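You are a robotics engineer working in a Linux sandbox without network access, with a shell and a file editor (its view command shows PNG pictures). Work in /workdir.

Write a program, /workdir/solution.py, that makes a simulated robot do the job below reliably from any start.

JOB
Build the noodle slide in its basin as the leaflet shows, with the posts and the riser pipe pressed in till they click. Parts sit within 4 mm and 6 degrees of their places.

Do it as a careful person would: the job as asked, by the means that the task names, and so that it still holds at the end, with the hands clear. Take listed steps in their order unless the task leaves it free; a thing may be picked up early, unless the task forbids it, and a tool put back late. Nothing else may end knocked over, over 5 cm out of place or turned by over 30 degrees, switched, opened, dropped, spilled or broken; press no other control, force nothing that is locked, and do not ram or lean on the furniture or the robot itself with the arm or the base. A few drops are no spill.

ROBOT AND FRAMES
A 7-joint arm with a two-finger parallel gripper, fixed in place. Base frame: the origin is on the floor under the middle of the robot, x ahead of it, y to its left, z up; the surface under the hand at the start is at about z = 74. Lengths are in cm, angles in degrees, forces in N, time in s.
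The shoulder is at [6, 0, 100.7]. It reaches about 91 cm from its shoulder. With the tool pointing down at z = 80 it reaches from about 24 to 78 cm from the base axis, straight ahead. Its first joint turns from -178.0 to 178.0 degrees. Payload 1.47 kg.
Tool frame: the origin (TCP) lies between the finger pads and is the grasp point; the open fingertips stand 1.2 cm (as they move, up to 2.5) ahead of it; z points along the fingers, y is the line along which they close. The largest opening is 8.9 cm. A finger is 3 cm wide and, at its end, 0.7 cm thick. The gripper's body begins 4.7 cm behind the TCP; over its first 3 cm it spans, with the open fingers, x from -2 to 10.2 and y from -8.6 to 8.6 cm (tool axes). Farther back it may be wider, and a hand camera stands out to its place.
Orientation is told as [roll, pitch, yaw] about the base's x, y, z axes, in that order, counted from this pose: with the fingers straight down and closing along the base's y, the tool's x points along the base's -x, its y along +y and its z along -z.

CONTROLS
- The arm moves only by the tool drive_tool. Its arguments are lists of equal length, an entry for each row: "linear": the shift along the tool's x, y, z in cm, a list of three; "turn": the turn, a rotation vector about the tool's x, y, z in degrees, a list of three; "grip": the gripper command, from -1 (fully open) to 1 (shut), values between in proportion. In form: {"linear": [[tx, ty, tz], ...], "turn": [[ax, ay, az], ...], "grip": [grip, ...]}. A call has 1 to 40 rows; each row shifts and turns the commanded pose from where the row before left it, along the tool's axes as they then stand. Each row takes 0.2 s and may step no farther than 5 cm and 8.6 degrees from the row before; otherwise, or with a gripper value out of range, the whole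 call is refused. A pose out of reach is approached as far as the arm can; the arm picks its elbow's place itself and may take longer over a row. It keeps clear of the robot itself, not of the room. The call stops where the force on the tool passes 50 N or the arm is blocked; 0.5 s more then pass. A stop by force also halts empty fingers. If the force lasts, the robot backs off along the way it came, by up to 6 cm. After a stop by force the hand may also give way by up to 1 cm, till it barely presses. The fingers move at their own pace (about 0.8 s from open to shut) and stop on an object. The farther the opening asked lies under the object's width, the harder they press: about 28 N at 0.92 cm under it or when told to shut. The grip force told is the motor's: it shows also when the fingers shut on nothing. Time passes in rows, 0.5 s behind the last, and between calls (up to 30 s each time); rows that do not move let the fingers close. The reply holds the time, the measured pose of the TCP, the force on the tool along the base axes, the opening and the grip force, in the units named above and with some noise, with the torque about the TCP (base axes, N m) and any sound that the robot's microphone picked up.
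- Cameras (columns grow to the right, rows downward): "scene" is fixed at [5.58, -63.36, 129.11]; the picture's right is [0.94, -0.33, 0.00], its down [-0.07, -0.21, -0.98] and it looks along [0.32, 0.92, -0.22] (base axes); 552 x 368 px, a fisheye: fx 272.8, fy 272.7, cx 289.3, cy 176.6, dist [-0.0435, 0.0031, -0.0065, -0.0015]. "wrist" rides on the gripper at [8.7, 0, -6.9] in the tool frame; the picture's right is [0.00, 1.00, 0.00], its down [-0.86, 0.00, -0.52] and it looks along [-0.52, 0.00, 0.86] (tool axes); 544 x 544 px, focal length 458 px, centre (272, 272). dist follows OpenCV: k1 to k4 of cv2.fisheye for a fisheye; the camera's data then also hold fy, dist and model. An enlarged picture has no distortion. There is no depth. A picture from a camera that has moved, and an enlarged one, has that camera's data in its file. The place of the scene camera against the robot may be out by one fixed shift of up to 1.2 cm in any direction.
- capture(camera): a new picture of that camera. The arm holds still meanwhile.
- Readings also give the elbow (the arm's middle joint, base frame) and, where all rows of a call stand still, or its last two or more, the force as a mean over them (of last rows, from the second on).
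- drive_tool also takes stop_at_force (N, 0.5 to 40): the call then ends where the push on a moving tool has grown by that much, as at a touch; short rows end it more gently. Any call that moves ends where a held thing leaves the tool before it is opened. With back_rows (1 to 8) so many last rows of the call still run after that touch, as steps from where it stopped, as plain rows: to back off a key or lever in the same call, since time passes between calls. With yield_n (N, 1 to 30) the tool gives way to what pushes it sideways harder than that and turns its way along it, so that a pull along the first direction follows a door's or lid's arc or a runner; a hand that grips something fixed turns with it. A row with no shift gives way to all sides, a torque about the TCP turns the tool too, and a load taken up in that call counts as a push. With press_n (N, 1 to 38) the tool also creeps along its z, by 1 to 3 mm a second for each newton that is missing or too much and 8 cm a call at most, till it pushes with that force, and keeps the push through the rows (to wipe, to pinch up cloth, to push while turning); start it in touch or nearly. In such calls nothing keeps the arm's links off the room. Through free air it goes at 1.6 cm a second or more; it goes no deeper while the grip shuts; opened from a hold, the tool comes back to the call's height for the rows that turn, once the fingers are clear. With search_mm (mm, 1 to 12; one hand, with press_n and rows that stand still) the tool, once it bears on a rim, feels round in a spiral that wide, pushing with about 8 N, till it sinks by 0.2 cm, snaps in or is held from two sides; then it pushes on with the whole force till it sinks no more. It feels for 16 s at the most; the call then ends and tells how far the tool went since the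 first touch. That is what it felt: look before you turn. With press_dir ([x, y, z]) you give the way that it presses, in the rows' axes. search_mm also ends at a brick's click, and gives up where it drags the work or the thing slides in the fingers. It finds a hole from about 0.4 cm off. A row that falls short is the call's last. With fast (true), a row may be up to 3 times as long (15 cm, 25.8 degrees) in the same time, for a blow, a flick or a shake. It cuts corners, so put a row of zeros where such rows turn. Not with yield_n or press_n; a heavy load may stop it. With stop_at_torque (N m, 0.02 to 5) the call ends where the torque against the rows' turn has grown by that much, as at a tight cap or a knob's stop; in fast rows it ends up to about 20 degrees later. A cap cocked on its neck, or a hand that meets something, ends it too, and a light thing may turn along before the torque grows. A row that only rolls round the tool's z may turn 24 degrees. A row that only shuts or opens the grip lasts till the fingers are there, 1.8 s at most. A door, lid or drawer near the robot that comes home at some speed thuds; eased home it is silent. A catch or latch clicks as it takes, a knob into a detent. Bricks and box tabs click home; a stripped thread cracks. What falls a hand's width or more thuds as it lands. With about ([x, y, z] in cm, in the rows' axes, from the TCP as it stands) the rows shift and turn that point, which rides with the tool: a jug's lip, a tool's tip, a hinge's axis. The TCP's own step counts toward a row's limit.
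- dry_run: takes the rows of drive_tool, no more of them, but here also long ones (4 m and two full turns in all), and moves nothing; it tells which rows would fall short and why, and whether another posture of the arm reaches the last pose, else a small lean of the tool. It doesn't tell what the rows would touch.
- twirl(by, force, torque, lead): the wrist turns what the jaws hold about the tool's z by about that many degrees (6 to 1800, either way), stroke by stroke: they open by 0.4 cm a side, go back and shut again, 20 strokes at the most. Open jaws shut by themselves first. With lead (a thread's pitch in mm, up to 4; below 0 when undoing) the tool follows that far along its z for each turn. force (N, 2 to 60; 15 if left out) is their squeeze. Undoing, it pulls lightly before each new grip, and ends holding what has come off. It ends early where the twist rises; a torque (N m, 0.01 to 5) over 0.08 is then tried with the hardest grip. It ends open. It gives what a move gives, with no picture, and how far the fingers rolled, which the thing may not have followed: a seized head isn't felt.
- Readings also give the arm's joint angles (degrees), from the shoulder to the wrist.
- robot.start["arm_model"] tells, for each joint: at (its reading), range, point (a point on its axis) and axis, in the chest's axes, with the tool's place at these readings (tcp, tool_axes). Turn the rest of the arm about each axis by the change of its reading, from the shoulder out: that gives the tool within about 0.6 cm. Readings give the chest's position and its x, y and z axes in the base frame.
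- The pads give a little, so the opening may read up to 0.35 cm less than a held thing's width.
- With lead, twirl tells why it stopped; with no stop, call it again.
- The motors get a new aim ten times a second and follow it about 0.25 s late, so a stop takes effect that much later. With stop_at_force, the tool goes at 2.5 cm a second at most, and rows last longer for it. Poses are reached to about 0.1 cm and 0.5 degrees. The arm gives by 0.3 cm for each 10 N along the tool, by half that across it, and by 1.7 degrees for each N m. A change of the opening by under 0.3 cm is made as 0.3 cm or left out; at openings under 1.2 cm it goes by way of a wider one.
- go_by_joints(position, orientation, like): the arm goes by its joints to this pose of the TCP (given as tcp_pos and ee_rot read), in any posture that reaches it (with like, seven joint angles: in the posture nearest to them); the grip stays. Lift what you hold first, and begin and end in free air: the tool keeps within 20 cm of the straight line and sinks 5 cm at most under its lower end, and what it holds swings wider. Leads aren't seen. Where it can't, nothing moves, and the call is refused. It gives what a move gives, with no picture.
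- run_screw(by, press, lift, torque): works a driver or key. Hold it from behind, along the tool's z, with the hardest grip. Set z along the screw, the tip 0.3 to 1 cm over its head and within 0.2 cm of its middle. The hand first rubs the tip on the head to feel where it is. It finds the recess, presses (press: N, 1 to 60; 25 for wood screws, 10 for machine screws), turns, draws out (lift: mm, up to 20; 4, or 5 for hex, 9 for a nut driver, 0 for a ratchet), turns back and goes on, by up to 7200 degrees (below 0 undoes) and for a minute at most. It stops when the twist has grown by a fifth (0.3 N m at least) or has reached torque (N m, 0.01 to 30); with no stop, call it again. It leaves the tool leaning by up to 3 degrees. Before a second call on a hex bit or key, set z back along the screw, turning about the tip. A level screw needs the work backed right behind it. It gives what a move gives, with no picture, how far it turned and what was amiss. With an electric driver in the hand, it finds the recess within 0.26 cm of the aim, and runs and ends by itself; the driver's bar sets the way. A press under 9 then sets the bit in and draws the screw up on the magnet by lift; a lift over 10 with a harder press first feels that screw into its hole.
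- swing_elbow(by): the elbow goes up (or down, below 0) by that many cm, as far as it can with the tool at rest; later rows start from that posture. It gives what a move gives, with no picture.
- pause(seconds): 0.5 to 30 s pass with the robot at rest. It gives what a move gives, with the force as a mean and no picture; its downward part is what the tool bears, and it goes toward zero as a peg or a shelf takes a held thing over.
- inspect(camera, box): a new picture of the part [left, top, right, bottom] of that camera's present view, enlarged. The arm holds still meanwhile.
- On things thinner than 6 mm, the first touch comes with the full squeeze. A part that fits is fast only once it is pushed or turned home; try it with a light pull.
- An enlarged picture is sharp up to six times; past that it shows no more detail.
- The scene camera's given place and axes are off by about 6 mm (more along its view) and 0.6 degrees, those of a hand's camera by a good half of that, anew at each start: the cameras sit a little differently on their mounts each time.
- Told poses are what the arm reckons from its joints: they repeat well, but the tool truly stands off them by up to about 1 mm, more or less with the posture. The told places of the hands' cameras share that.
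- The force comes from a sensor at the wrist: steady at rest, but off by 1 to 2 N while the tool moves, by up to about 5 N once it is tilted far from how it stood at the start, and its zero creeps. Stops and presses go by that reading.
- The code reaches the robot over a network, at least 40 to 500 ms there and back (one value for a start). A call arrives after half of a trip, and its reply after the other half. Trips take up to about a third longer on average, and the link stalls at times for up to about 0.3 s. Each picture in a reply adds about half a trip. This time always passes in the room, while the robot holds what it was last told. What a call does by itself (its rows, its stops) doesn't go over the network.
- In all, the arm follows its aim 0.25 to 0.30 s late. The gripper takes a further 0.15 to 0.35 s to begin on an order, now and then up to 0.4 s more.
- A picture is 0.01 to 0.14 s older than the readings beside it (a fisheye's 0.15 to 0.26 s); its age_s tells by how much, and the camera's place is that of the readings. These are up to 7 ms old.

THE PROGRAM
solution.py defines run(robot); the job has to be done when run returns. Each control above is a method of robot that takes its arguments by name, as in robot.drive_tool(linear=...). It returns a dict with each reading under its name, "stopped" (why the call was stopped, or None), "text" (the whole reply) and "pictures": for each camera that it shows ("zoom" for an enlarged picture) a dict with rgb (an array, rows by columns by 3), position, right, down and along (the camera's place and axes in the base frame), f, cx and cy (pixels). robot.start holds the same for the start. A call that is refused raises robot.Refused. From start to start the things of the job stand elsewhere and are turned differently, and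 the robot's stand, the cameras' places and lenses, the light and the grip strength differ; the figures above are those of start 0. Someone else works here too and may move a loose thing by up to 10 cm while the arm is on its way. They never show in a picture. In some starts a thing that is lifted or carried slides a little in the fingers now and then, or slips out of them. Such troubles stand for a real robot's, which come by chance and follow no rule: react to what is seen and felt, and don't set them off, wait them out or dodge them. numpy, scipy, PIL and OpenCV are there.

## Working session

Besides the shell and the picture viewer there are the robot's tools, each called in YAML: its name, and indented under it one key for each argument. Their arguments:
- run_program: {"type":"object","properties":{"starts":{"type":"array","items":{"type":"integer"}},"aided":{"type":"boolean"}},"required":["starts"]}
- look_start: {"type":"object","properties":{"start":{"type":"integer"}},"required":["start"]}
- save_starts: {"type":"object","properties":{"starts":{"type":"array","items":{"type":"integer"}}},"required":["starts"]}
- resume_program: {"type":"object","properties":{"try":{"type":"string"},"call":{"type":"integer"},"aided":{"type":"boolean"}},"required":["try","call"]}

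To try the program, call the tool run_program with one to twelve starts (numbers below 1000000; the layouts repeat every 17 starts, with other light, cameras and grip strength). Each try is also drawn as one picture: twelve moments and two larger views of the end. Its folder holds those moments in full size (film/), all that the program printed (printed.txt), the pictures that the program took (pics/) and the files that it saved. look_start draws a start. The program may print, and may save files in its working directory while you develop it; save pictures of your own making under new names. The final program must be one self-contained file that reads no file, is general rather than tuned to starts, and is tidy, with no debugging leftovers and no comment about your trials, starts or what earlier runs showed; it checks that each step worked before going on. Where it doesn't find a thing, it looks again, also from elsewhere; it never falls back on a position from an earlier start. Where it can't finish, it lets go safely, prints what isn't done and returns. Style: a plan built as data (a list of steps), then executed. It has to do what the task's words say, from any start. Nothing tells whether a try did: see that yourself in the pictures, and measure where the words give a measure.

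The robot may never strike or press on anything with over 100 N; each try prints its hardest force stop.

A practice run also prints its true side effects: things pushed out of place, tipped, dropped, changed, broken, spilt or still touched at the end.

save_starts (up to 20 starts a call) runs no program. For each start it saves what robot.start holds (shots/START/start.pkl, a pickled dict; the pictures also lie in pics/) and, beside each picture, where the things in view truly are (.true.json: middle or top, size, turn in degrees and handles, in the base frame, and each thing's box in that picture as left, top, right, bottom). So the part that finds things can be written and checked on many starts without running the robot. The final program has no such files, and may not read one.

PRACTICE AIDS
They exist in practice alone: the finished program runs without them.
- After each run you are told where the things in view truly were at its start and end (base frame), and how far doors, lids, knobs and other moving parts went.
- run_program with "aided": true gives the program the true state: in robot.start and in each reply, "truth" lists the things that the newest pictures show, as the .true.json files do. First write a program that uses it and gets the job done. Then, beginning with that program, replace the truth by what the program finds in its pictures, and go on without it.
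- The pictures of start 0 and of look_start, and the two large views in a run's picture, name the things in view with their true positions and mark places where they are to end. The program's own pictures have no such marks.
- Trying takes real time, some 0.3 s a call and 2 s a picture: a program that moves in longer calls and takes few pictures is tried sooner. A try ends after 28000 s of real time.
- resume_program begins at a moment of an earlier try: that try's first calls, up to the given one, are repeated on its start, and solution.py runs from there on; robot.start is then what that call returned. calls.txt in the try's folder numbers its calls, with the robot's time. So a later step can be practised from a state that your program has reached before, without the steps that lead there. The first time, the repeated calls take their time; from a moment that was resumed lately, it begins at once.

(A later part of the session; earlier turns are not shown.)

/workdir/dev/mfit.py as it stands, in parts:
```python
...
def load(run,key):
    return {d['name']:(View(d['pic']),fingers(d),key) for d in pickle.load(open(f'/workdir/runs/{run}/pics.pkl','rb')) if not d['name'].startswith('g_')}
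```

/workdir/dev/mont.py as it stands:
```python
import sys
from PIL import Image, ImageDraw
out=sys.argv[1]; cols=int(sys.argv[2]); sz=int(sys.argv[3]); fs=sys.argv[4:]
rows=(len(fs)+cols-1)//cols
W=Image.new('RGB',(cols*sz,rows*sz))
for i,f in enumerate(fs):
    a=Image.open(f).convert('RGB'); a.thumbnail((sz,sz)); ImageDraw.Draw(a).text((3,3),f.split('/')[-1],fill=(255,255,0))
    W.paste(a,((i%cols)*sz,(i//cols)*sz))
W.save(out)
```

run_program:
  starts: [0,18,36,54,4,22,40,58,8,26,10,28]
  aided: true

```text
start 0: the program ran to its end; ended at 39 s after 20 calls; force stops 0; side effects: none; picture: runs/009_start0/film.png
truly, at the start (base frame, cm): noodle basin middle [47.8, -0.1, 76.1], turned -171.0 degrees; long chute middle [34.0, 54.3, 76.7], turned -98.0 degrees; short chute middle [69.4, 38.0, 76.5], turned 26.0 degrees; long chute middle [60.2, 52.2, 76.7], turned 1.0 degrees; relish dish middle [33.9, 36.3, 75.6], turned 174.0 degrees; relish dish middle [59.3, 24.9, 75.6], turned 68.0 degrees; relish dish middle [41.6, 32.2, 75.6], turned 61.0 degrees; pump screen middle [34.5, -40.8, 75.8], turned 75.0 degrees; water pump middle [47.1, -32.5, 77.6], turned 145.0 degrees; pump spout middle [39.9, 21.0, 75.8], turned -73.0 degrees; noodle strainer middle [42.8, -22.4, 76.2], turned -85.0 degrees; short post middle [33.9, -24.9, 75.0], turned -165.0 degrees; short post middle [33.3, -32.5, 75.0], turned -41.0 degrees; medium post middle [60.7, -35.5, 80.0], turned -77.0 degrees; medium post middle [63.1, -22.2, 80.0], turned -77.0 degrees; tall post middle [64.2, -27.1, 82.3], turned -77.0 degrees
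truly, at the end (base frame, cm): noodle basin middle [47.8, -0.1, 76.1], turned -171.0 degrees; long chute middle [34.0, 54.3, 76.7], turned -98.0 degrees; short chute middle [69.4, 38.0, 76.5], turned 26.0 degrees; long chute middle [60.2, 52.2, 76.7], turned 1.0 degrees; relish dish middle [33.9, 36.3, 75.6], turned 174.0 degrees; relish dish middle [59.3, 24.9, 75.6], turned 68.0 degrees; relish dish middle [41.6, 32.2, 75.6], turned 61.0 degrees; pump screen middle [34.5, -40.8, 75.8], turned 75.0 degrees; water pump middle [47.1, -32.5, 77.6], turned 145.0 degrees; pump spout middle [39.9, 21.0, 75.8], turned -73.0 degrees; noodle strainer middle [42.8, -22.4, 76.2], turned -85.0 degrees; short post middle [33.9, -24.9, 75.0], turned -165.0 degrees; short post middle [33.3, -32.5, 75.0], turned -41.0 degrees; medium post middle [60.7, -35.5, 80.0], turned -77.0 degrees; medium post middle [63.1, -22.2, 80.0], turned -77.0 degrees; tall post middle [64.2, -27.1, 82.3], turned -77.0 degrees

start 18: the program ran to its end; ended at 41 s after 20 calls; force stops 0; side effects: none; picture: runs/009_start18/film.png
truly, at the start (base frame, cm): noodle basin middle [41.7, 5.0, 76.1], turned -90.0 degrees; long chute middle [65.2, 28.8, 76.7], turned 1.0 degrees; short chute middle [30.4, 49.7, 76.5], turned 150.0 degrees; long chute middle [46.6, 38.0, 76.7], turned -172.0 degrees; relish dish middle [29.7, 31.7, 75.6], turned 68.0 degrees; relish dish middle [48.6, 29.8, 75.6], turned 166.0 degrees; relish dish middle [23.0, 6.0, 75.6], turned -141.0 degrees; pump screen middle [28.1, -38.4, 75.8], turned -121.0 degrees; water pump middle [25.0, -27.2, 77.6], turned -9.0 degrees; pump spout middle [57.7, 55.4, 75.8], turned -51.0 degrees; noodle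 strainer middle [38.6, -25.8, 76.2], turned -90.0 degrees; short post middle [31.2, -17.1, 75.0], turned 54.0 degrees; short post middle [26.6, -10.0, 75.0], turned -38.0 degrees; medium post middle [54.9, -35.8, 80.0], turned -65.0 degrees; medium post middle [54.3, -22.3, 80.0], turned -65.0 degrees; tall post middle [56.4, -26.8, 82.3], turned -65.0 degrees
truly, at the end (base frame, cm): noodle basin middle [41.7, 5.0, 76.1], turned -90.0 degrees; long chute middle [65.2, 28.8, 76.7], turned 1.0 degrees; short chute middle [30.4, 49.7, 76.5], turned 150.0 degrees; long chute middle [46.6, 38.0, 76.7], turned -172.0 degrees; relish dish middle [29.7, 31.7, 75.6], turned 68.0 degrees; relish dish middle [48.6, 29.8, 75.6], turned 166.0 degrees; relish dish middle [23.0, 6.0, 75.6], turned -141.0 degrees; pump screen middle [28.1, -38.4, 75.8], turned -121.0 degrees; water pump middle [25.0, -27.2, 77.6], turned -9.0 degrees; pump spout middle [57.7, 55.4, 75.8], turned -51.0 degrees; noodle strainer middle [38.6, -25.8, 76.2], turned -90.0 degrees; short post middle [31.2, -17.1, 75.0], turned 54.0 degrees; short post middle [26.6, -10.0, 75.0], turned -38.0 degrees; medium post middle [54.9, -35.8, 80.0], turned -65.0 degrees; medium post middle [54.3, -22.3, 80.0], turned -65.0 degrees; tall post middle [56.4, -26.8, 82.3], turned -65.0 degrees

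start 36: the program ran to its end; ended at 35 s after 20 calls; force stops 0; side effects: none; picture: runs/009_start36/film.png
truly, at the start (base frame, cm): noodle basin middle [47.1, 16.8, 76.1], turned -88.0 degrees; long chute middle [44.2, 39.1, 76.7], turned -180.0 degrees; short chute middle [67.9, 55.4, 76.5], turned -178.0 degrees; long chute middle [53.6, 47.0, 76.7], turned -178.0 degrees; relish dish middle [45.9, 54.5, 75.6], turned -57.0 degrees; relish dish middle [56.2, 65.5, 75.6], turned -2.0 degrees; relish dish middle [29.5, 30.0, 75.6], turned -98.0 degrees; pump screen middle [32.0, -13.7, 75.8], turned 32.0 degrees; water pump middle [36.9, -35.3, 77.6], turned -66.0 degrees; pump spout middle [38.3, 68.5, 75.8], turned -39.0 degrees; noodle strainer middle [43.9, -9.5, 76.2], turned -80.0 degrees; short post middle [43.4, -18.7, 75.0], turned 82.0 degrees; short post middle [70.9, -9.7, 75.0], turned 165.0 degrees; medium post middle [53.6, -18.2, 80.0], turned -90.0 degrees; medium post middle [58.8, -5.7, 80.0], turned -90.0 degrees; tall post middle [58.8, -10.7, 82.3], turned -90.0 degrees
truly, at the end (base frame, cm): noodle basin middle [47.1, 16.8, 76.1], turned -88.0 degrees; long chute middle [44.2, 39.1, 76.7], turned -180.0 degrees; short chute middle [67.9, 55.4, 76.5], turned -178.0 degrees; long chute middle [53.6, 47.0, 76.7], turned -178.0 degrees; relish dish middle [45.9, 54.5, 75.6], turned -57.0 degrees; relish dish middle [56.2, 65.5, 75.6], turned -2.0 degrees; relish dish middle [29.5, 30.0, 75.6], turned -98.0 degrees; pump screen middle [32.0, -13.7, 75.8], turned 32.0 degrees; water pump middle [36.9, -35.3, 77.6], turned -66.0 degrees; pump spout middle [38.3, 68.5, 75.8], turned -39.0 degrees; noodle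 strainer middle [43.9, -9.5, 76.2], turned -80.0 degrees; short post middle [43.4, -18.7, 75.0], turned 82.0 degrees; short post middle [70.9, -9.7, 75.0], turned 165.0 degrees; medium post middle [53.6, -18.2, 80.0], turned -90.0 degrees; medium post middle [58.8, -5.7, 80.0], turned -90.0 degrees; tall post middle [58.8, -10.7, 82.3], turned -90.0 degrees

start 54: the program ran to its end; ended at 38 s after 20 calls; force stops 0; side effects: none; picture: runs/009_start54/film.png
truly, at the start (base frame, cm): noodle basin middle [47.7, 11.6, 76.1], turned -91.0 degrees; long chute middle [50.2, 35.7, 76.7], turned -180.0 degrees; short chute middle [50.0, 50.6, 76.5], turned 178.0 degrees; long chute middle [49.8, 43.8, 76.7], turned 179.0 degrees; relish dish middle [35.5, 62.0, 75.6], turned 72.0 degrees; relish dish middle [30.0, 54.8, 75.6], turned 99.0 degrees; relish dish middle [27.2, 45.3, 75.6], turned 42.0 degrees; pump screen middle [41.0, -26.7, 75.8], turned -165.0 degrees; water pump middle [31.3, -12.4, 77.6], turned 163.0 degrees; pump spout middle [56.9, 60.0, 75.8], turned -129.0 degrees; noodle strainer middle [41.8, -17.2, 76.2], turned -91.0 degrees; short post middle [78.4, -11.1, 75.0], turned -141.0 degrees; medium post middle [52.9, -24.4, 80.0], turned -85.0 degrees; medium post middle [57.0, -11.5, 80.0], turned -85.0 degrees; tall post middle [57.4, -16.5, 82.3], turned -85.0 degrees; tall post middle [57.8, -21.5, 82.3], turned -85.0 degrees
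truly, at the end (base frame, cm): noodle basin middle [47.7, 11.6, 76.1], turned -91.0 degrees; long chute middle [50.2, 35.7, 76.7], turned -180.0 degrees; short chute middle [50.0, 50.6, 76.5], turned 178.0 degrees; long chute middle [49.8, 43.8, 76.7], turned 179.0 degrees; relish dish middle [35.5, 62.0, 75.6], turned 72.0 degrees; relish dish middle [30.0, 54.8, 75.6], turned 99.0 degrees; relish dish middle [27.2, 45.3, 75.6], turned 42.0 degrees; pump screen middle [41.0, -26.7, 75.8], turned -165.0 degrees; water pump middle [31.3, -12.4, 77.6], turned 163.0 degrees; pump spout middle [56.9, 60.0, 75.8], turned -129.0 degrees; noodle strainer middle [41.8, -17.2, 76.2], turned -91.0 degrees; medium post middle [52.9, -24.4, 80.0], turned -85.0 degrees; medium post middle [57.0, -11.5, 80.0], turned -85.0 degrees; tall post middle [57.4, -16.5, 82.3], turned -85.0 degrees; tall post middle [57.8, -21.5, 82.3], turned -85.0 degrees; riser pipe middle [58.3, -26.5, 83.2], turned -85.0 degrees

start 4: the program ran to its end; ended at 37 s after 20 calls; force stops 0; side effects: none; picture: runs/009_start4/film.png
truly, at the start (base frame, cm): noodle basin middle [50.3, 25.2, 76.1], turned -78.0 degrees; long chute middle [52.4, 49.8, 76.7], turned -178.0 degrees; short chute middle [59.3, 70.0, 76.5], turned 87.0 degrees; long chute middle [50.1, 57.7, 76.7], turned -179.0 degrees; relish dish middle [28.0, 41.0, 75.6], turned -13.0 degrees; relish dish middle [34.3, 66.4, 75.6], turned 131.0 degrees; relish dish middle [33.5, 58.3, 75.6], turned 22.0 degrees; pump screen middle [33.0, -20.9, 75.8], turned -171.0 degrees; water pump middle [29.4, 4.1, 77.6], turned -114.0 degrees; pump spout middle [48.7, 70.2, 75.8], turned -106.0 degrees; noodle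 strainer middle [41.4, -1.3, 76.2], turned -86.0 degrees; short post middle [63.4, -5.2, 75.0], turned 146.0 degrees; short post middle [30.1, -7.8, 75.0], turned 119.0 degrees; medium post middle [51.6, -16.7, 80.0], turned -88.0 degrees; medium post middle [56.3, -4.0, 80.0], turned -88.0 degrees; tall post middle [56.5, -9.0, 82.3], turned -88.0 degrees
truly, at the end (base frame, cm): noodle basin middle [50.3, 25.2, 76.1], turned -78.0 degrees; long chute middle [52.4, 49.8, 76.7], turned -178.0 degrees; short chute middle [59.3, 70.0, 76.5], turned 87.0 degrees; long chute middle [50.1, 57.7, 76.7], turned -179.0 degrees; relish dish middle [28.0, 41.0, 75.6], turned -13.0 degrees; relish dish middle [34.3, 66.4, 75.6], turned 131.0 degrees; relish dish middle [33.5, 58.3, 75.6], turned 22.0 degrees; pump screen middle [33.0, -20.9, 75.8], turned -171.0 degrees; water pump middle [29.4, 4.1, 77.6], turned -114.0 degrees; pump spout middle [48.7, 70.2, 75.8], turned -106.0 degrees; noodle strainer middle [41.4, -1.3, 76.2], turned -86.0 degrees; short post middle [63.4, -5.2, 75.0], turned 146.0 degrees; short post middle [30.1, -7.8, 75.0], turned 119.0 degrees; medium post middle [51.6, -16.7, 80.0], turned -88.0 degrees; medium post middle [56.3, -4.0, 80.0], turned -88.0 degrees; tall post middle [56.5, -9.0, 82.3], turned -88.0 degrees

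start 22: the program ran to its end; ended at 36 s after 20 calls; force stops 0; side effects: none; picture: runs/009_start22/film.png
truly, at the start (base frame, cm): noodle basin middle [51.0, 4.8, 76.1], turned -94.0 degrees; long chute middle [44.0, 29.8, 76.7], turned -8.0 degrees; short chute middle [53.7, 45.5, 76.5], turned -180.0 degrees; long chute middle [49.1, 38.1, 76.7], turned 178.0 degrees; relish dish middle [32.4, 41.1, 75.6], turned -133.0 degrees; relish dish middle [27.9, 31.5, 75.6], turned 119.0 degrees; relish dish middle [53.5, 56.6, 75.6], turned 31.0 degrees; pump screen middle [38.8, -33.4, 75.8], turned 146.0 degrees; water pump middle [64.8, -46.8, 77.6], turned -152.0 degrees; pump spout middle [40.3, 53.6, 75.8], turned -164.0 degrees; noodle strainer middle [36.8, -22.8, 76.2], turned -5.0 degrees; short post middle [72.3, -36.4, 75.0], turned -150.0 degrees; short post middle [47.5, -43.3, 75.0], turned -39.0 degrees; medium post middle [54.4, -31.3, 80.0], turned -101.0 degrees; medium post middle [61.9, -20.0, 80.0], turned -101.0 degrees; tall post middle [60.9, -24.9, 82.3], turned -101.0 degrees
truly, at the end (base frame, cm): noodle basin middle [51.0, 4.8, 76.1], turned -94.0 degrees; long chute middle [44.0, 29.8, 76.7], turned -8.0 degrees; short chute middle [53.7, 45.5, 76.5], turned -180.0 degrees; long chute middle [49.1, 38.1, 76.7], turned 178.0 degrees; relish dish middle [32.4, 41.1, 75.6], turned -133.0 degrees; relish dish middle [27.9, 31.5, 75.6], turned 119.0 degrees; relish dish middle [53.5, 56.6, 75.6], turned 31.0 degrees; pump screen middle [38.8, -33.4, 75.8], turned 146.0 degrees; pump spout middle [40.3, 53.6, 75.8], turned -164.0 degrees; noodle strainer middle [36.8, -22.8, 76.2], turned -5.0 degrees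; short post middle [47.5, -43.3, 75.0], turned -39.0 degrees; medium post middle [61.9, -20.0, 80.0], turned -101.0 degrees; leaflet middle [79.9, 6.2, 87.3], turned -100.0 degrees

start 40: the program ran to its end; ended at 36 s after 20 calls; force stops 0; side effects: none; picture: runs/009_start40/film.png
truly, at the start (base frame, cm): noodle basin middle [44.9, 15.7, 76.1], turned -90.0 degrees; long chute middle [45.2, 64.2, 76.7], turned 72.0 degrees; short chute middle [58.3, 63.2, 76.5], turned 80.0 degrees; long chute middle [48.1, 44.9, 76.7], turned 15.0 degrees; relish dish middle [32.1, 39.0, 75.6], turned -14.0 degrees; relish dish middle [30.8, 46.7, 75.6], turned 21.0 degrees; relish dish middle [32.9, 56.6, 75.6], turned -83.0 degrees; pump screen middle [36.1, -8.9, 75.8], turned 0.0 degrees; water pump middle [39.4, -33.3, 77.6], turned 155.0 degrees; pump spout middle [31.2, 67.5, 75.8], turned -32.0 degrees; noodle strainer middle [39.8, -19.7, 76.2], turned 149.0 degrees; short post middle [64.1, -0.3, 75.0], turned 58.0 degrees; short post middle [48.1, -8.3, 75.0], turned -152.0 degrees; medium post middle [61.3, -24.8, 80.0], turned -66.0 degrees; medium post middle [61.0, -11.3, 80.0], turned -66.0 degrees; tall post middle [63.0, -15.8, 82.3], turned -66.0 degrees
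truly, at the end (base frame, cm): noodle basin middle [44.9, 15.7, 76.1], turned -90.0 degrees; long chute middle [45.2, 64.2, 76.7], turned 72.0 degrees; short chute middle [58.3, 63.2, 76.5], turned 80.0 degrees; long chute middle [48.1, 44.9, 76.7], turned 15.0 degrees; relish dish middle [32.1, 39.0, 75.6], turned -14.0 degrees; relish dish middle [30.8, 46.7, 75.6], turned 21.0 degrees; relish dish middle [32.9, 56.6, 75.6], turned -83.0 degrees; pump screen middle [36.1, -8.9, 75.8], turned 0.0 degrees; water pump middle [39.4, -33.3, 77.6], turned 155.0 degrees; pump spout middle [31.2, 67.5, 75.8], turned -32.0 degrees; noodle strainer middle [39.8, -19.7, 76.2], turned 149.0 degrees; short post middle [64.1, -0.3, 75.0], turned 58.0 degrees; short post middle [48.1, -8.3, 75.0], turned -152.0 degrees; medium post middle [61.3, -24.8, 80.0], turned -66.0 degrees; medium post middle [61.0, -11.3, 80.0], turned -66.0 degrees; tall post middle [63.0, -15.8, 82.3], turned -66.0 degrees

start 58: the program ran to its end; ended at 37 s after 20 calls; force stops 0; side effects: none; picture: runs/009_start58/film.png
truly, at the start (base frame, cm): noodle basin middle [46.5, 20.5, 76.1], turned -79.0 degrees; long chute middle [44.4, 45.2, 76.7], turned -179.0 degrees; short chute middle [37.4, 67.3, 76.5], turned 148.0 degrees; long chute middle [44.7, 52.9, 76.7], turned -176.0 degrees; relish dish middle [25.6, 35.8, 75.6], turned -149.0 degrees; relish dish middle [21.5, 54.2, 75.6], turned 35.0 degrees; pump screen middle [31.6, -21.5, 75.8], turned -45.0 degrees; pump spout middle [54.9, 63.4, 75.8], turned 165.0 degrees; noodle strainer middle [38.7, -8.9, 76.2], turned -88.0 degrees; short post middle [42.3, -28.1, 75.0], turned -32.0 degrees; short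 post middle [60.9, -7.3, 75.0], turned 155.0 degrees; medium post middle [48.1, -17.5, 80.0], turned -90.0 degrees; medium post middle [53.3, -5.0, 80.0], turned -90.0 degrees; tall post middle [53.3, -10.0, 82.3], turned -90.0 degrees; tall post middle [53.3, -15.0, 82.3], turned -90.0 degrees; riser pipe middle [53.3, -20.0, 83.2], turned -90.0 degrees
truly, at the end (base frame, cm): noodle basin middle [46.5, 20.5, 76.1], turned -79.0 degrees; long chute middle [44.4, 45.2, 76.7], turned -179.0 degrees; short chute middle [37.4, 67.3, 76.5], turned 148.0 degrees; long chute middle [44.7, 52.9, 76.7], turned -176.0 degrees; relish dish middle [25.6, 35.8, 75.6], turned -149.0 degrees; relish dish middle [21.5, 54.2, 75.6], turned 35.0 degrees; pump screen middle [31.6, -21.5, 75.8], turned -45.0 degrees; pump spout middle [54.9, 63.4, 75.8], turned 165.0 degrees; noodle strainer middle [38.7, -8.9, 76.2], turned -88.0 degrees; short post middle [42.3, -28.1, 75.0], turned -32.0 degrees; short post middle [60.9, -7.3, 75.0], turned 155.0 degrees; medium post middle [48.1, -17.5, 80.0], turned -90.0 degrees; medium post middle [53.3, -5.0, 80.0], turned -90.0 degrees; tall post middle [53.3, -10.0, 82.3], turned -90.0 degrees; tall post middle [53.3, -15.0, 82.3], turned -90.0 degrees; riser pipe middle [53.3, -20.0, 83.2], turned -90.0 degrees

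start 8: the program ran to its end; ended at 39 s after 20 calls; force stops 0; side effects: none; picture: runs/009_start8/film.png
truly, at the start (base frame, cm): noodle basin middle [42.9, 15.3, 76.1], turned -91.0 degrees; long chute middle [59.9, 30.6, 76.7], turned -90.0 degrees; short chute middle [61.6, 62.9, 76.5], turned 70.0 degrees; long chute middle [50.7, 47.5, 76.7], turned 180.0 degrees; relish dish middle [41.4, 54.6, 75.6], turned 65.0 degrees; relish dish middle [36.6, 65.7, 75.6], turned 76.0 degrees; relish dish middle [34.0, 46.0, 75.6], turned 164.0 degrees; pump screen middle [60.3, -34.3, 75.8], turned 131.0 degrees; water pump middle [66.0, -15.1, 77.6], turned -140.0 degrees; pump spout middle [44.5, 39.6, 75.8], turned -169.0 degrees; noodle strainer middle [35.5, -14.9, 76.2], turned -120.0 degrees; short post middle [59.4, 6.8, 75.0], turned -15.0 degrees; short post middle [40.6, -25.3, 75.0], turned 83.0 degrees; medium post middle [53.1, -22.5, 80.0], turned -90.0 degrees; medium post middle [58.3, -10.0, 80.0], turned -90.0 degrees; tall post middle [58.3, -15.0, 82.3], turned -90.0 degrees
truly, at the end (base frame, cm): noodle basin middle [42.9, 15.3, 76.1], turned -91.0 degrees; long chute middle [59.9, 30.6, 76.7], turned -90.0 degrees; short chute middle [61.6, 62.9, 76.5], turned 70.0 degrees; long chute middle [50.7, 47.5, 76.7], turned 180.0 degrees; relish dish middle [41.4, 54.6, 75.6], turned 65.0 degrees; relish dish middle [36.6, 65.7, 75.6], turned 76.0 degrees; relish dish middle [34.0, 46.0, 75.6], turned 164.0 degrees; pump screen middle [60.3, -34.3, 75.8], turned 131.0 degrees; pump spout middle [44.5, 39.6, 75.8], turned -169.0 degrees; noodle strainer middle [35.5, -14.9, 76.2], turned -120.0 degrees; short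 post middle [59.4, 6.8, 75.0], turned -15.0 degrees; short post middle [40.6, -25.3, 75.0], turned 83.0 degrees; medium post middle [53.1, -22.5, 80.0], turned -90.0 degrees; medium post middle [58.3, -10.0, 80.0], turned -90.0 degrees; tall post middle [58.3, -15.0, 82.3], turned -90.0 degrees; tall post middle [58.3, -20.0, 82.3], turned -90.0 degrees

start 26: the program ran to its end; ended at 41 s after 20 calls; force stops 0; side effects: none; picture: runs/009_start26/film.png
truly, at the start (base frame, cm): noodle basin middle [48.5, 15.5, 76.1], turned -88.0 degrees; long chute middle [52.3, 39.6, 76.7], turned 176.0 degrees; short chute middle [64.0, 56.4, 76.5], turned -172.0 degrees; long chute middle [50.7, 47.5, 76.7], turned 180.0 degrees; relish dish middle [31.2, 31.9, 75.6], turned -49.0 degrees; relish dish middle [32.9, 65.3, 75.6], turned -15.0 degrees; relish dish middle [28.6, 45.9, 75.6], turned -84.0 degrees; pump screen middle [32.7, -15.3, 75.8], turned -128.0 degrees; water pump middle [30.7, -26.1, 77.6], turned -78.0 degrees; pump spout middle [41.5, 62.0, 75.8], turned -156.0 degrees; noodle strainer middle [43.3, -14.5, 76.2], turned -91.0 degrees; short post middle [73.0, -17.9, 75.0], turned -159.0 degrees; short post middle [69.0, -30.3, 75.0], turned -135.0 degrees; medium post middle [54.6, -21.4, 80.0], turned -90.0 degrees; medium post middle [59.7, -8.9, 80.0], turned -90.0 degrees; tall post middle [59.8, -13.9, 82.3], turned -90.0 degrees
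truly, at the end (base frame, cm): noodle basin middle [48.5, 15.5, 76.1], turned -88.0 degrees; long chute middle [52.3, 39.6, 76.7], turned 176.0 degrees; short chute middle [64.0, 56.4, 76.5], turned -172.0 degrees; long chute middle [50.7, 47.5, 76.7], turned 180.0 degrees; relish dish middle [31.2, 31.9, 75.6], turned -49.0 degrees; relish dish middle [32.9, 65.3, 75.6], turned -15.0 degrees; relish dish middle [28.6, 45.9, 75.6], turned -84.0 degrees; pump screen middle [32.7, -15.3, 75.8], turned -128.0 degrees; water pump middle [30.7, -26.1, 77.6], turned -78.0 degrees; pump spout middle [41.5, 62.0, 75.8], turned -156.0 degrees; noodle strainer middle [43.3, -14.5, 76.2], turned -91.0 degrees; short post middle [73.0, -17.9, 75.0], turned -159.0 degrees; medium post middle [54.6, -21.4, 80.0], turned -90.0 degrees; medium post middle [59.7, -8.9, 80.0], turned -90.0 degrees; tall post middle [59.8, -13.9, 82.3], turned -90.0 degrees; tall post middle [59.8, -18.9, 82.3], turned -90.0 degrees

start 10: the program ran to its end; ended at 37 s after 20 calls; force stops 0; side effects: none; picture: runs/009_start10/film.png
truly, at the start (base frame, cm): noodle basin middle [47.2, 12.4, 76.1], turned 20.0 degrees; long chute middle [50.7, 34.5, 76.7], turned 180.0 degrees; short chute middle [61.2, 59.7, 76.5], turned 108.0 degrees; long chute middle [51.6, 41.5, 76.7], turned -175.0 degrees; relish dish middle [48.6, 51.5, 75.6], turned 111.0 degrees; relish dish middle [33.4, 42.2, 75.6], turned -116.0 degrees; relish dish middle [38.7, 53.1, 75.6], turned 91.0 degrees; pump screen middle [31.3, -30.2, 75.8], turned -20.0 degrees; water pump middle [44.6, -26.4, 77.6], turned 92.0 degrees; pump spout middle [40.3, 62.4, 75.8], turned -94.0 degrees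; noodle strainer middle [34.8, -15.2, 76.2], turned 117.0 degrees; short post middle [51.3, -9.7, 75.0], turned 21.0 degrees; short post middle [63.9, -21.0, 75.0], turned 144.0 degrees; medium post middle [56.0, -15.9, 80.0], turned -90.0 degrees; tall post middle [56.0, -20.9, 82.3], turned -90.0 degrees; tall post middle [56.0, -25.9, 82.3], turned -90.0 degrees
truly, at the end (base frame, cm): noodle basin middle [47.2, 12.4, 76.1], turned 20.0 degrees; long chute middle [50.7, 34.5, 76.7], turned 180.0 degrees; short chute middle [61.2, 59.7, 76.5], turned 108.0 degrees; long chute middle [51.6, 41.5, 76.7], turned -175.0 degrees; relish dish middle [48.6, 51.5, 75.6], turned 111.0 degrees; relish dish middle [33.4, 42.2, 75.6], turned -116.0 degrees; relish dish middle [38.7, 53.1, 75.6], turned 91.0 degrees; pump screen middle [31.3, -30.2, 75.8], turned -20.0 degrees; water pump middle [44.6, -26.4, 77.6], turned 92.0 degrees; pump spout middle [40.3, 62.4, 75.8], turned -94.0 degrees; noodle strainer middle [34.8, -15.2, 76.2], turned 117.0 degrees; short post middle [51.3, -9.7, 75.0], turned 21.0 degrees; short post middle [63.9, -21.0, 75.0], turned 144.0 degrees; medium post middle [56.0, -15.9, 80.0], turned -90.0 degrees; leaflet middle [81.6, 6.2, 87.3], turned -89.0 degrees

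start 28: the program ran to its end; ended at 40 s after 20 calls; force stops 0; side effects: none; picture: runs/009_start28/film.png
truly, at the start (base frame, cm): noodle basin middle [49.6, 21.7, 76.1], turned -91.0 degrees; long chute middle [50.7, 44.5, 76.7], turned 180.0 degrees; short chute middle [57.9, 60.3, 76.5], turned -174.0 degrees; long chute middle [52.4, 53.1, 76.7], turned -180.0 degrees; relish dish middle [28.6, 18.6, 75.6], turned -155.0 degrees; relish dish middle [35.8, 69.6, 75.6], turned -82.0 degrees; relish dish middle [31.7, 59.4, 75.6], turned 180.0 degrees; pump screen middle [28.7, -26.0, 75.8], turned 158.0 degrees; water pump middle [30.6, 0.7, 77.6], turned 154.0 degrees; pump spout middle [47.2, 72.1, 75.8], turned 168.0 degrees; noodle strainer middle [44.6, -30.7, 76.2], turned -101.0 degrees; short post middle [61.7, -5.9, 75.0], turned -161.0 degrees; short post middle [45.2, -4.3, 75.8], turned -89.0 degrees; medium post middle [49.1, -17.3, 80.0], turned -79.0 degrees; medium post middle [51.8, -4.0, 80.0], turned -79.0 degrees; tall post middle [52.7, -8.9, 82.3], turned -79.0 degrees
truly, at the end (base frame, cm): noodle basin middle [49.6, 21.7, 76.1], turned -91.0 degrees; long chute middle [50.7, 44.5, 76.7], turned 180.0 degrees; short chute middle [57.9, 60.3, 76.5], turned -174.0 degrees; long chute middle [52.4, 53.1, 76.7], turned -180.0 degrees; relish dish middle [28.6, 18.6, 75.6], turned -155.0 degrees; relish dish middle [35.8, 69.6, 75.6], turned -82.0 degrees; relish dish middle [31.7, 59.4, 75.6], turned 180.0 degrees; pump screen middle [28.7, -26.0, 75.8], turned 158.0 degrees; water pump middle [30.6, 0.7, 77.6], turned 154.0 degrees; pump spout middle [47.2, 72.1, 75.8], turned 168.0 degrees;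 noodle strainer middle [44.6, -30.7, 76.2], turned -101.0 degrees; short post middle [61.7, -5.9, 75.0], turned -161.0 degrees; short post middle [45.2, -4.3, 75.8], turned -89.0 degrees; medium post middle [49.1, -17.3, 80.0], turned -79.0 degrees; medium post middle [51.8, -4.0, 80.0], turned -79.0 degrees; tall post middle [52.7, -8.9, 82.3], turned -79.0 degrees
```

```bash
cd /workdir; python3 - <<'E'
from PIL import Image
import pickle,json
S=[17, 34, 51, 68, 85, 102, 1003, 5015, 99994, 123456, 654321, 777777]
W=Image.new('RGB',(400*4,400*3))
for i,s in enumerate(S):
    st=pickle.load(open(f'/workdir/shots/{s}/start.pkl','rb'))
    t=json.load(open(f'shots/{s}/pics/000_scene.true.json'))['things']
    print(s,s%17,st['tcp_pos'],st['pictures']['wrist']['f'],st['pictures']['wrist']['rgb'].shape,t[0]['centre'],t[0]['yaw'],t[1]['centre'])
    W.paste(Image.fromarray(st['pictures']['wrist']['rgb']).resize((400,400)),((i%4)*400,(i//4)*400))
W.save('/workdir/pics/m1.png')
E
```

```text
17 0 [41.61, 21.18, 101.46] 457.7 (544, 544, 3) [47.8, -0.1, 76.1] -171.0 [34.0, 54.3, 76.7]
34 0 [36.98, -34.41, 98.52] 457.7 (544, 544, 3) [47.8, -0.1, 76.1] -171.0 [34.0, 54.3, 76.7]
51 0 [46.12, -4.21, 98.65] 457.7 (544, 544, 3) [47.8, -0.1, 76.1] -171.0 [34.0, 54.3, 76.7]
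68 0 [43.61, -15.38, 107.78] 457.7 (544, 544, 3) [47.8, -0.1, 76.1] -171.0 [34.0, 54.3, 76.7]
85 0 [41.51, 20.46, 104.48] 457.7 (544, 544, 3) [47.8, -0.1, 76.1] -171.0 [34.0, 54.3, 76.7]
102 0 [40.15, 3.01, 104.03] 457.7 (544, 544, 3) [47.8, -0.1, 76.1] -171.0 [34.0, 54.3, 76.7]
1003 0 [46.03, 4.41, 98.45] 457.7 (544, 544, 3) [47.8, -0.1, 76.1] -171.0 [34.0, 54.3, 76.7]
5015 0 [47.78, -23.87, 99.01] 457.7 (544, 544, 3) [47.8, -0.1, 76.1] -171.0 [34.0, 54.3, 76.7]
99994 0 [24.65, -34.27, 105.62] 457.7 (544, 544, 3) [47.8, -0.1, 76.1] -171.0 [34.0, 54.3, 76.7]
123456 2 [46.06, 20.24, 106.98] 457.7 (544, 544, 3) [47.1, 16.8, 76.1] -88.0 [44.2, 39.1, 76.7]
654321 8 [45.2, -10.03, 101.61] 457.7 (544, 544, 3) [42.9, 15.3, 76.1] -91.0 [59.9, 30.6, 76.7]
777777 10 [39.93, -35.47, 103.94] 457.7 (544, 544, 3) [47.2, 12.4, 76.1] 20.0 [50.7, 34.5, 76.7]
```

View /workdir/pics/m1.png

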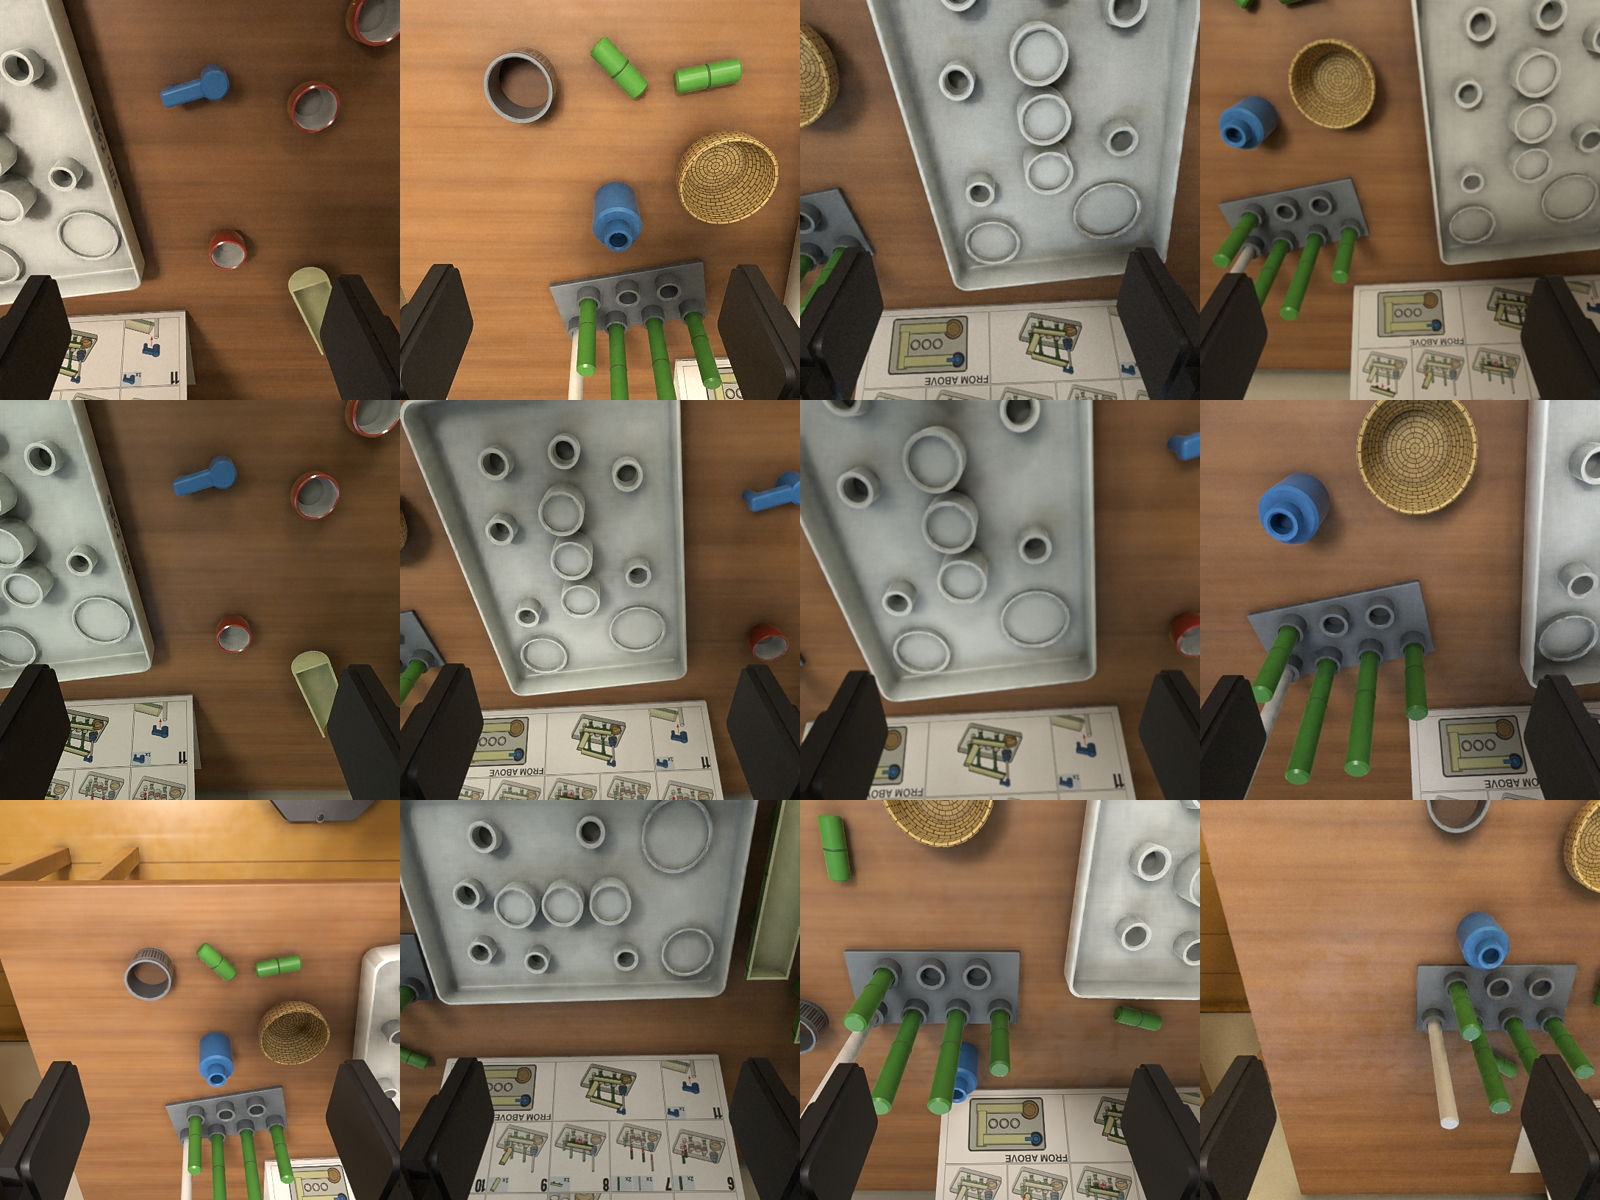

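```bash
cd /workdir/runs; python3 ../dev/mont.py ../pics/a.png 6 290 009_start28/s?.png 009_start18/s?.png 009_start22/s?.png 009_start10/s?.png; cd ../dev; python3 - <<'E'
import pickle,glob
for r in sorted(glob.glob('../runs/009*')):
    seen=set()
    for d in pickle.load(open(f'{r}/pics.pkl','rb')):
        for o in d['truth'] or []:
            k=o['name']
            if k not in seen and not any(w in o['name'] for w in ('post','chute','dish','pump','noodle','riser')) or 'rack' in k and k not in seen:
                seen.add(k); print(r[-7:],{a:b for a,b in o.items() if a!='box'})
E
```

```text
(no output)
```

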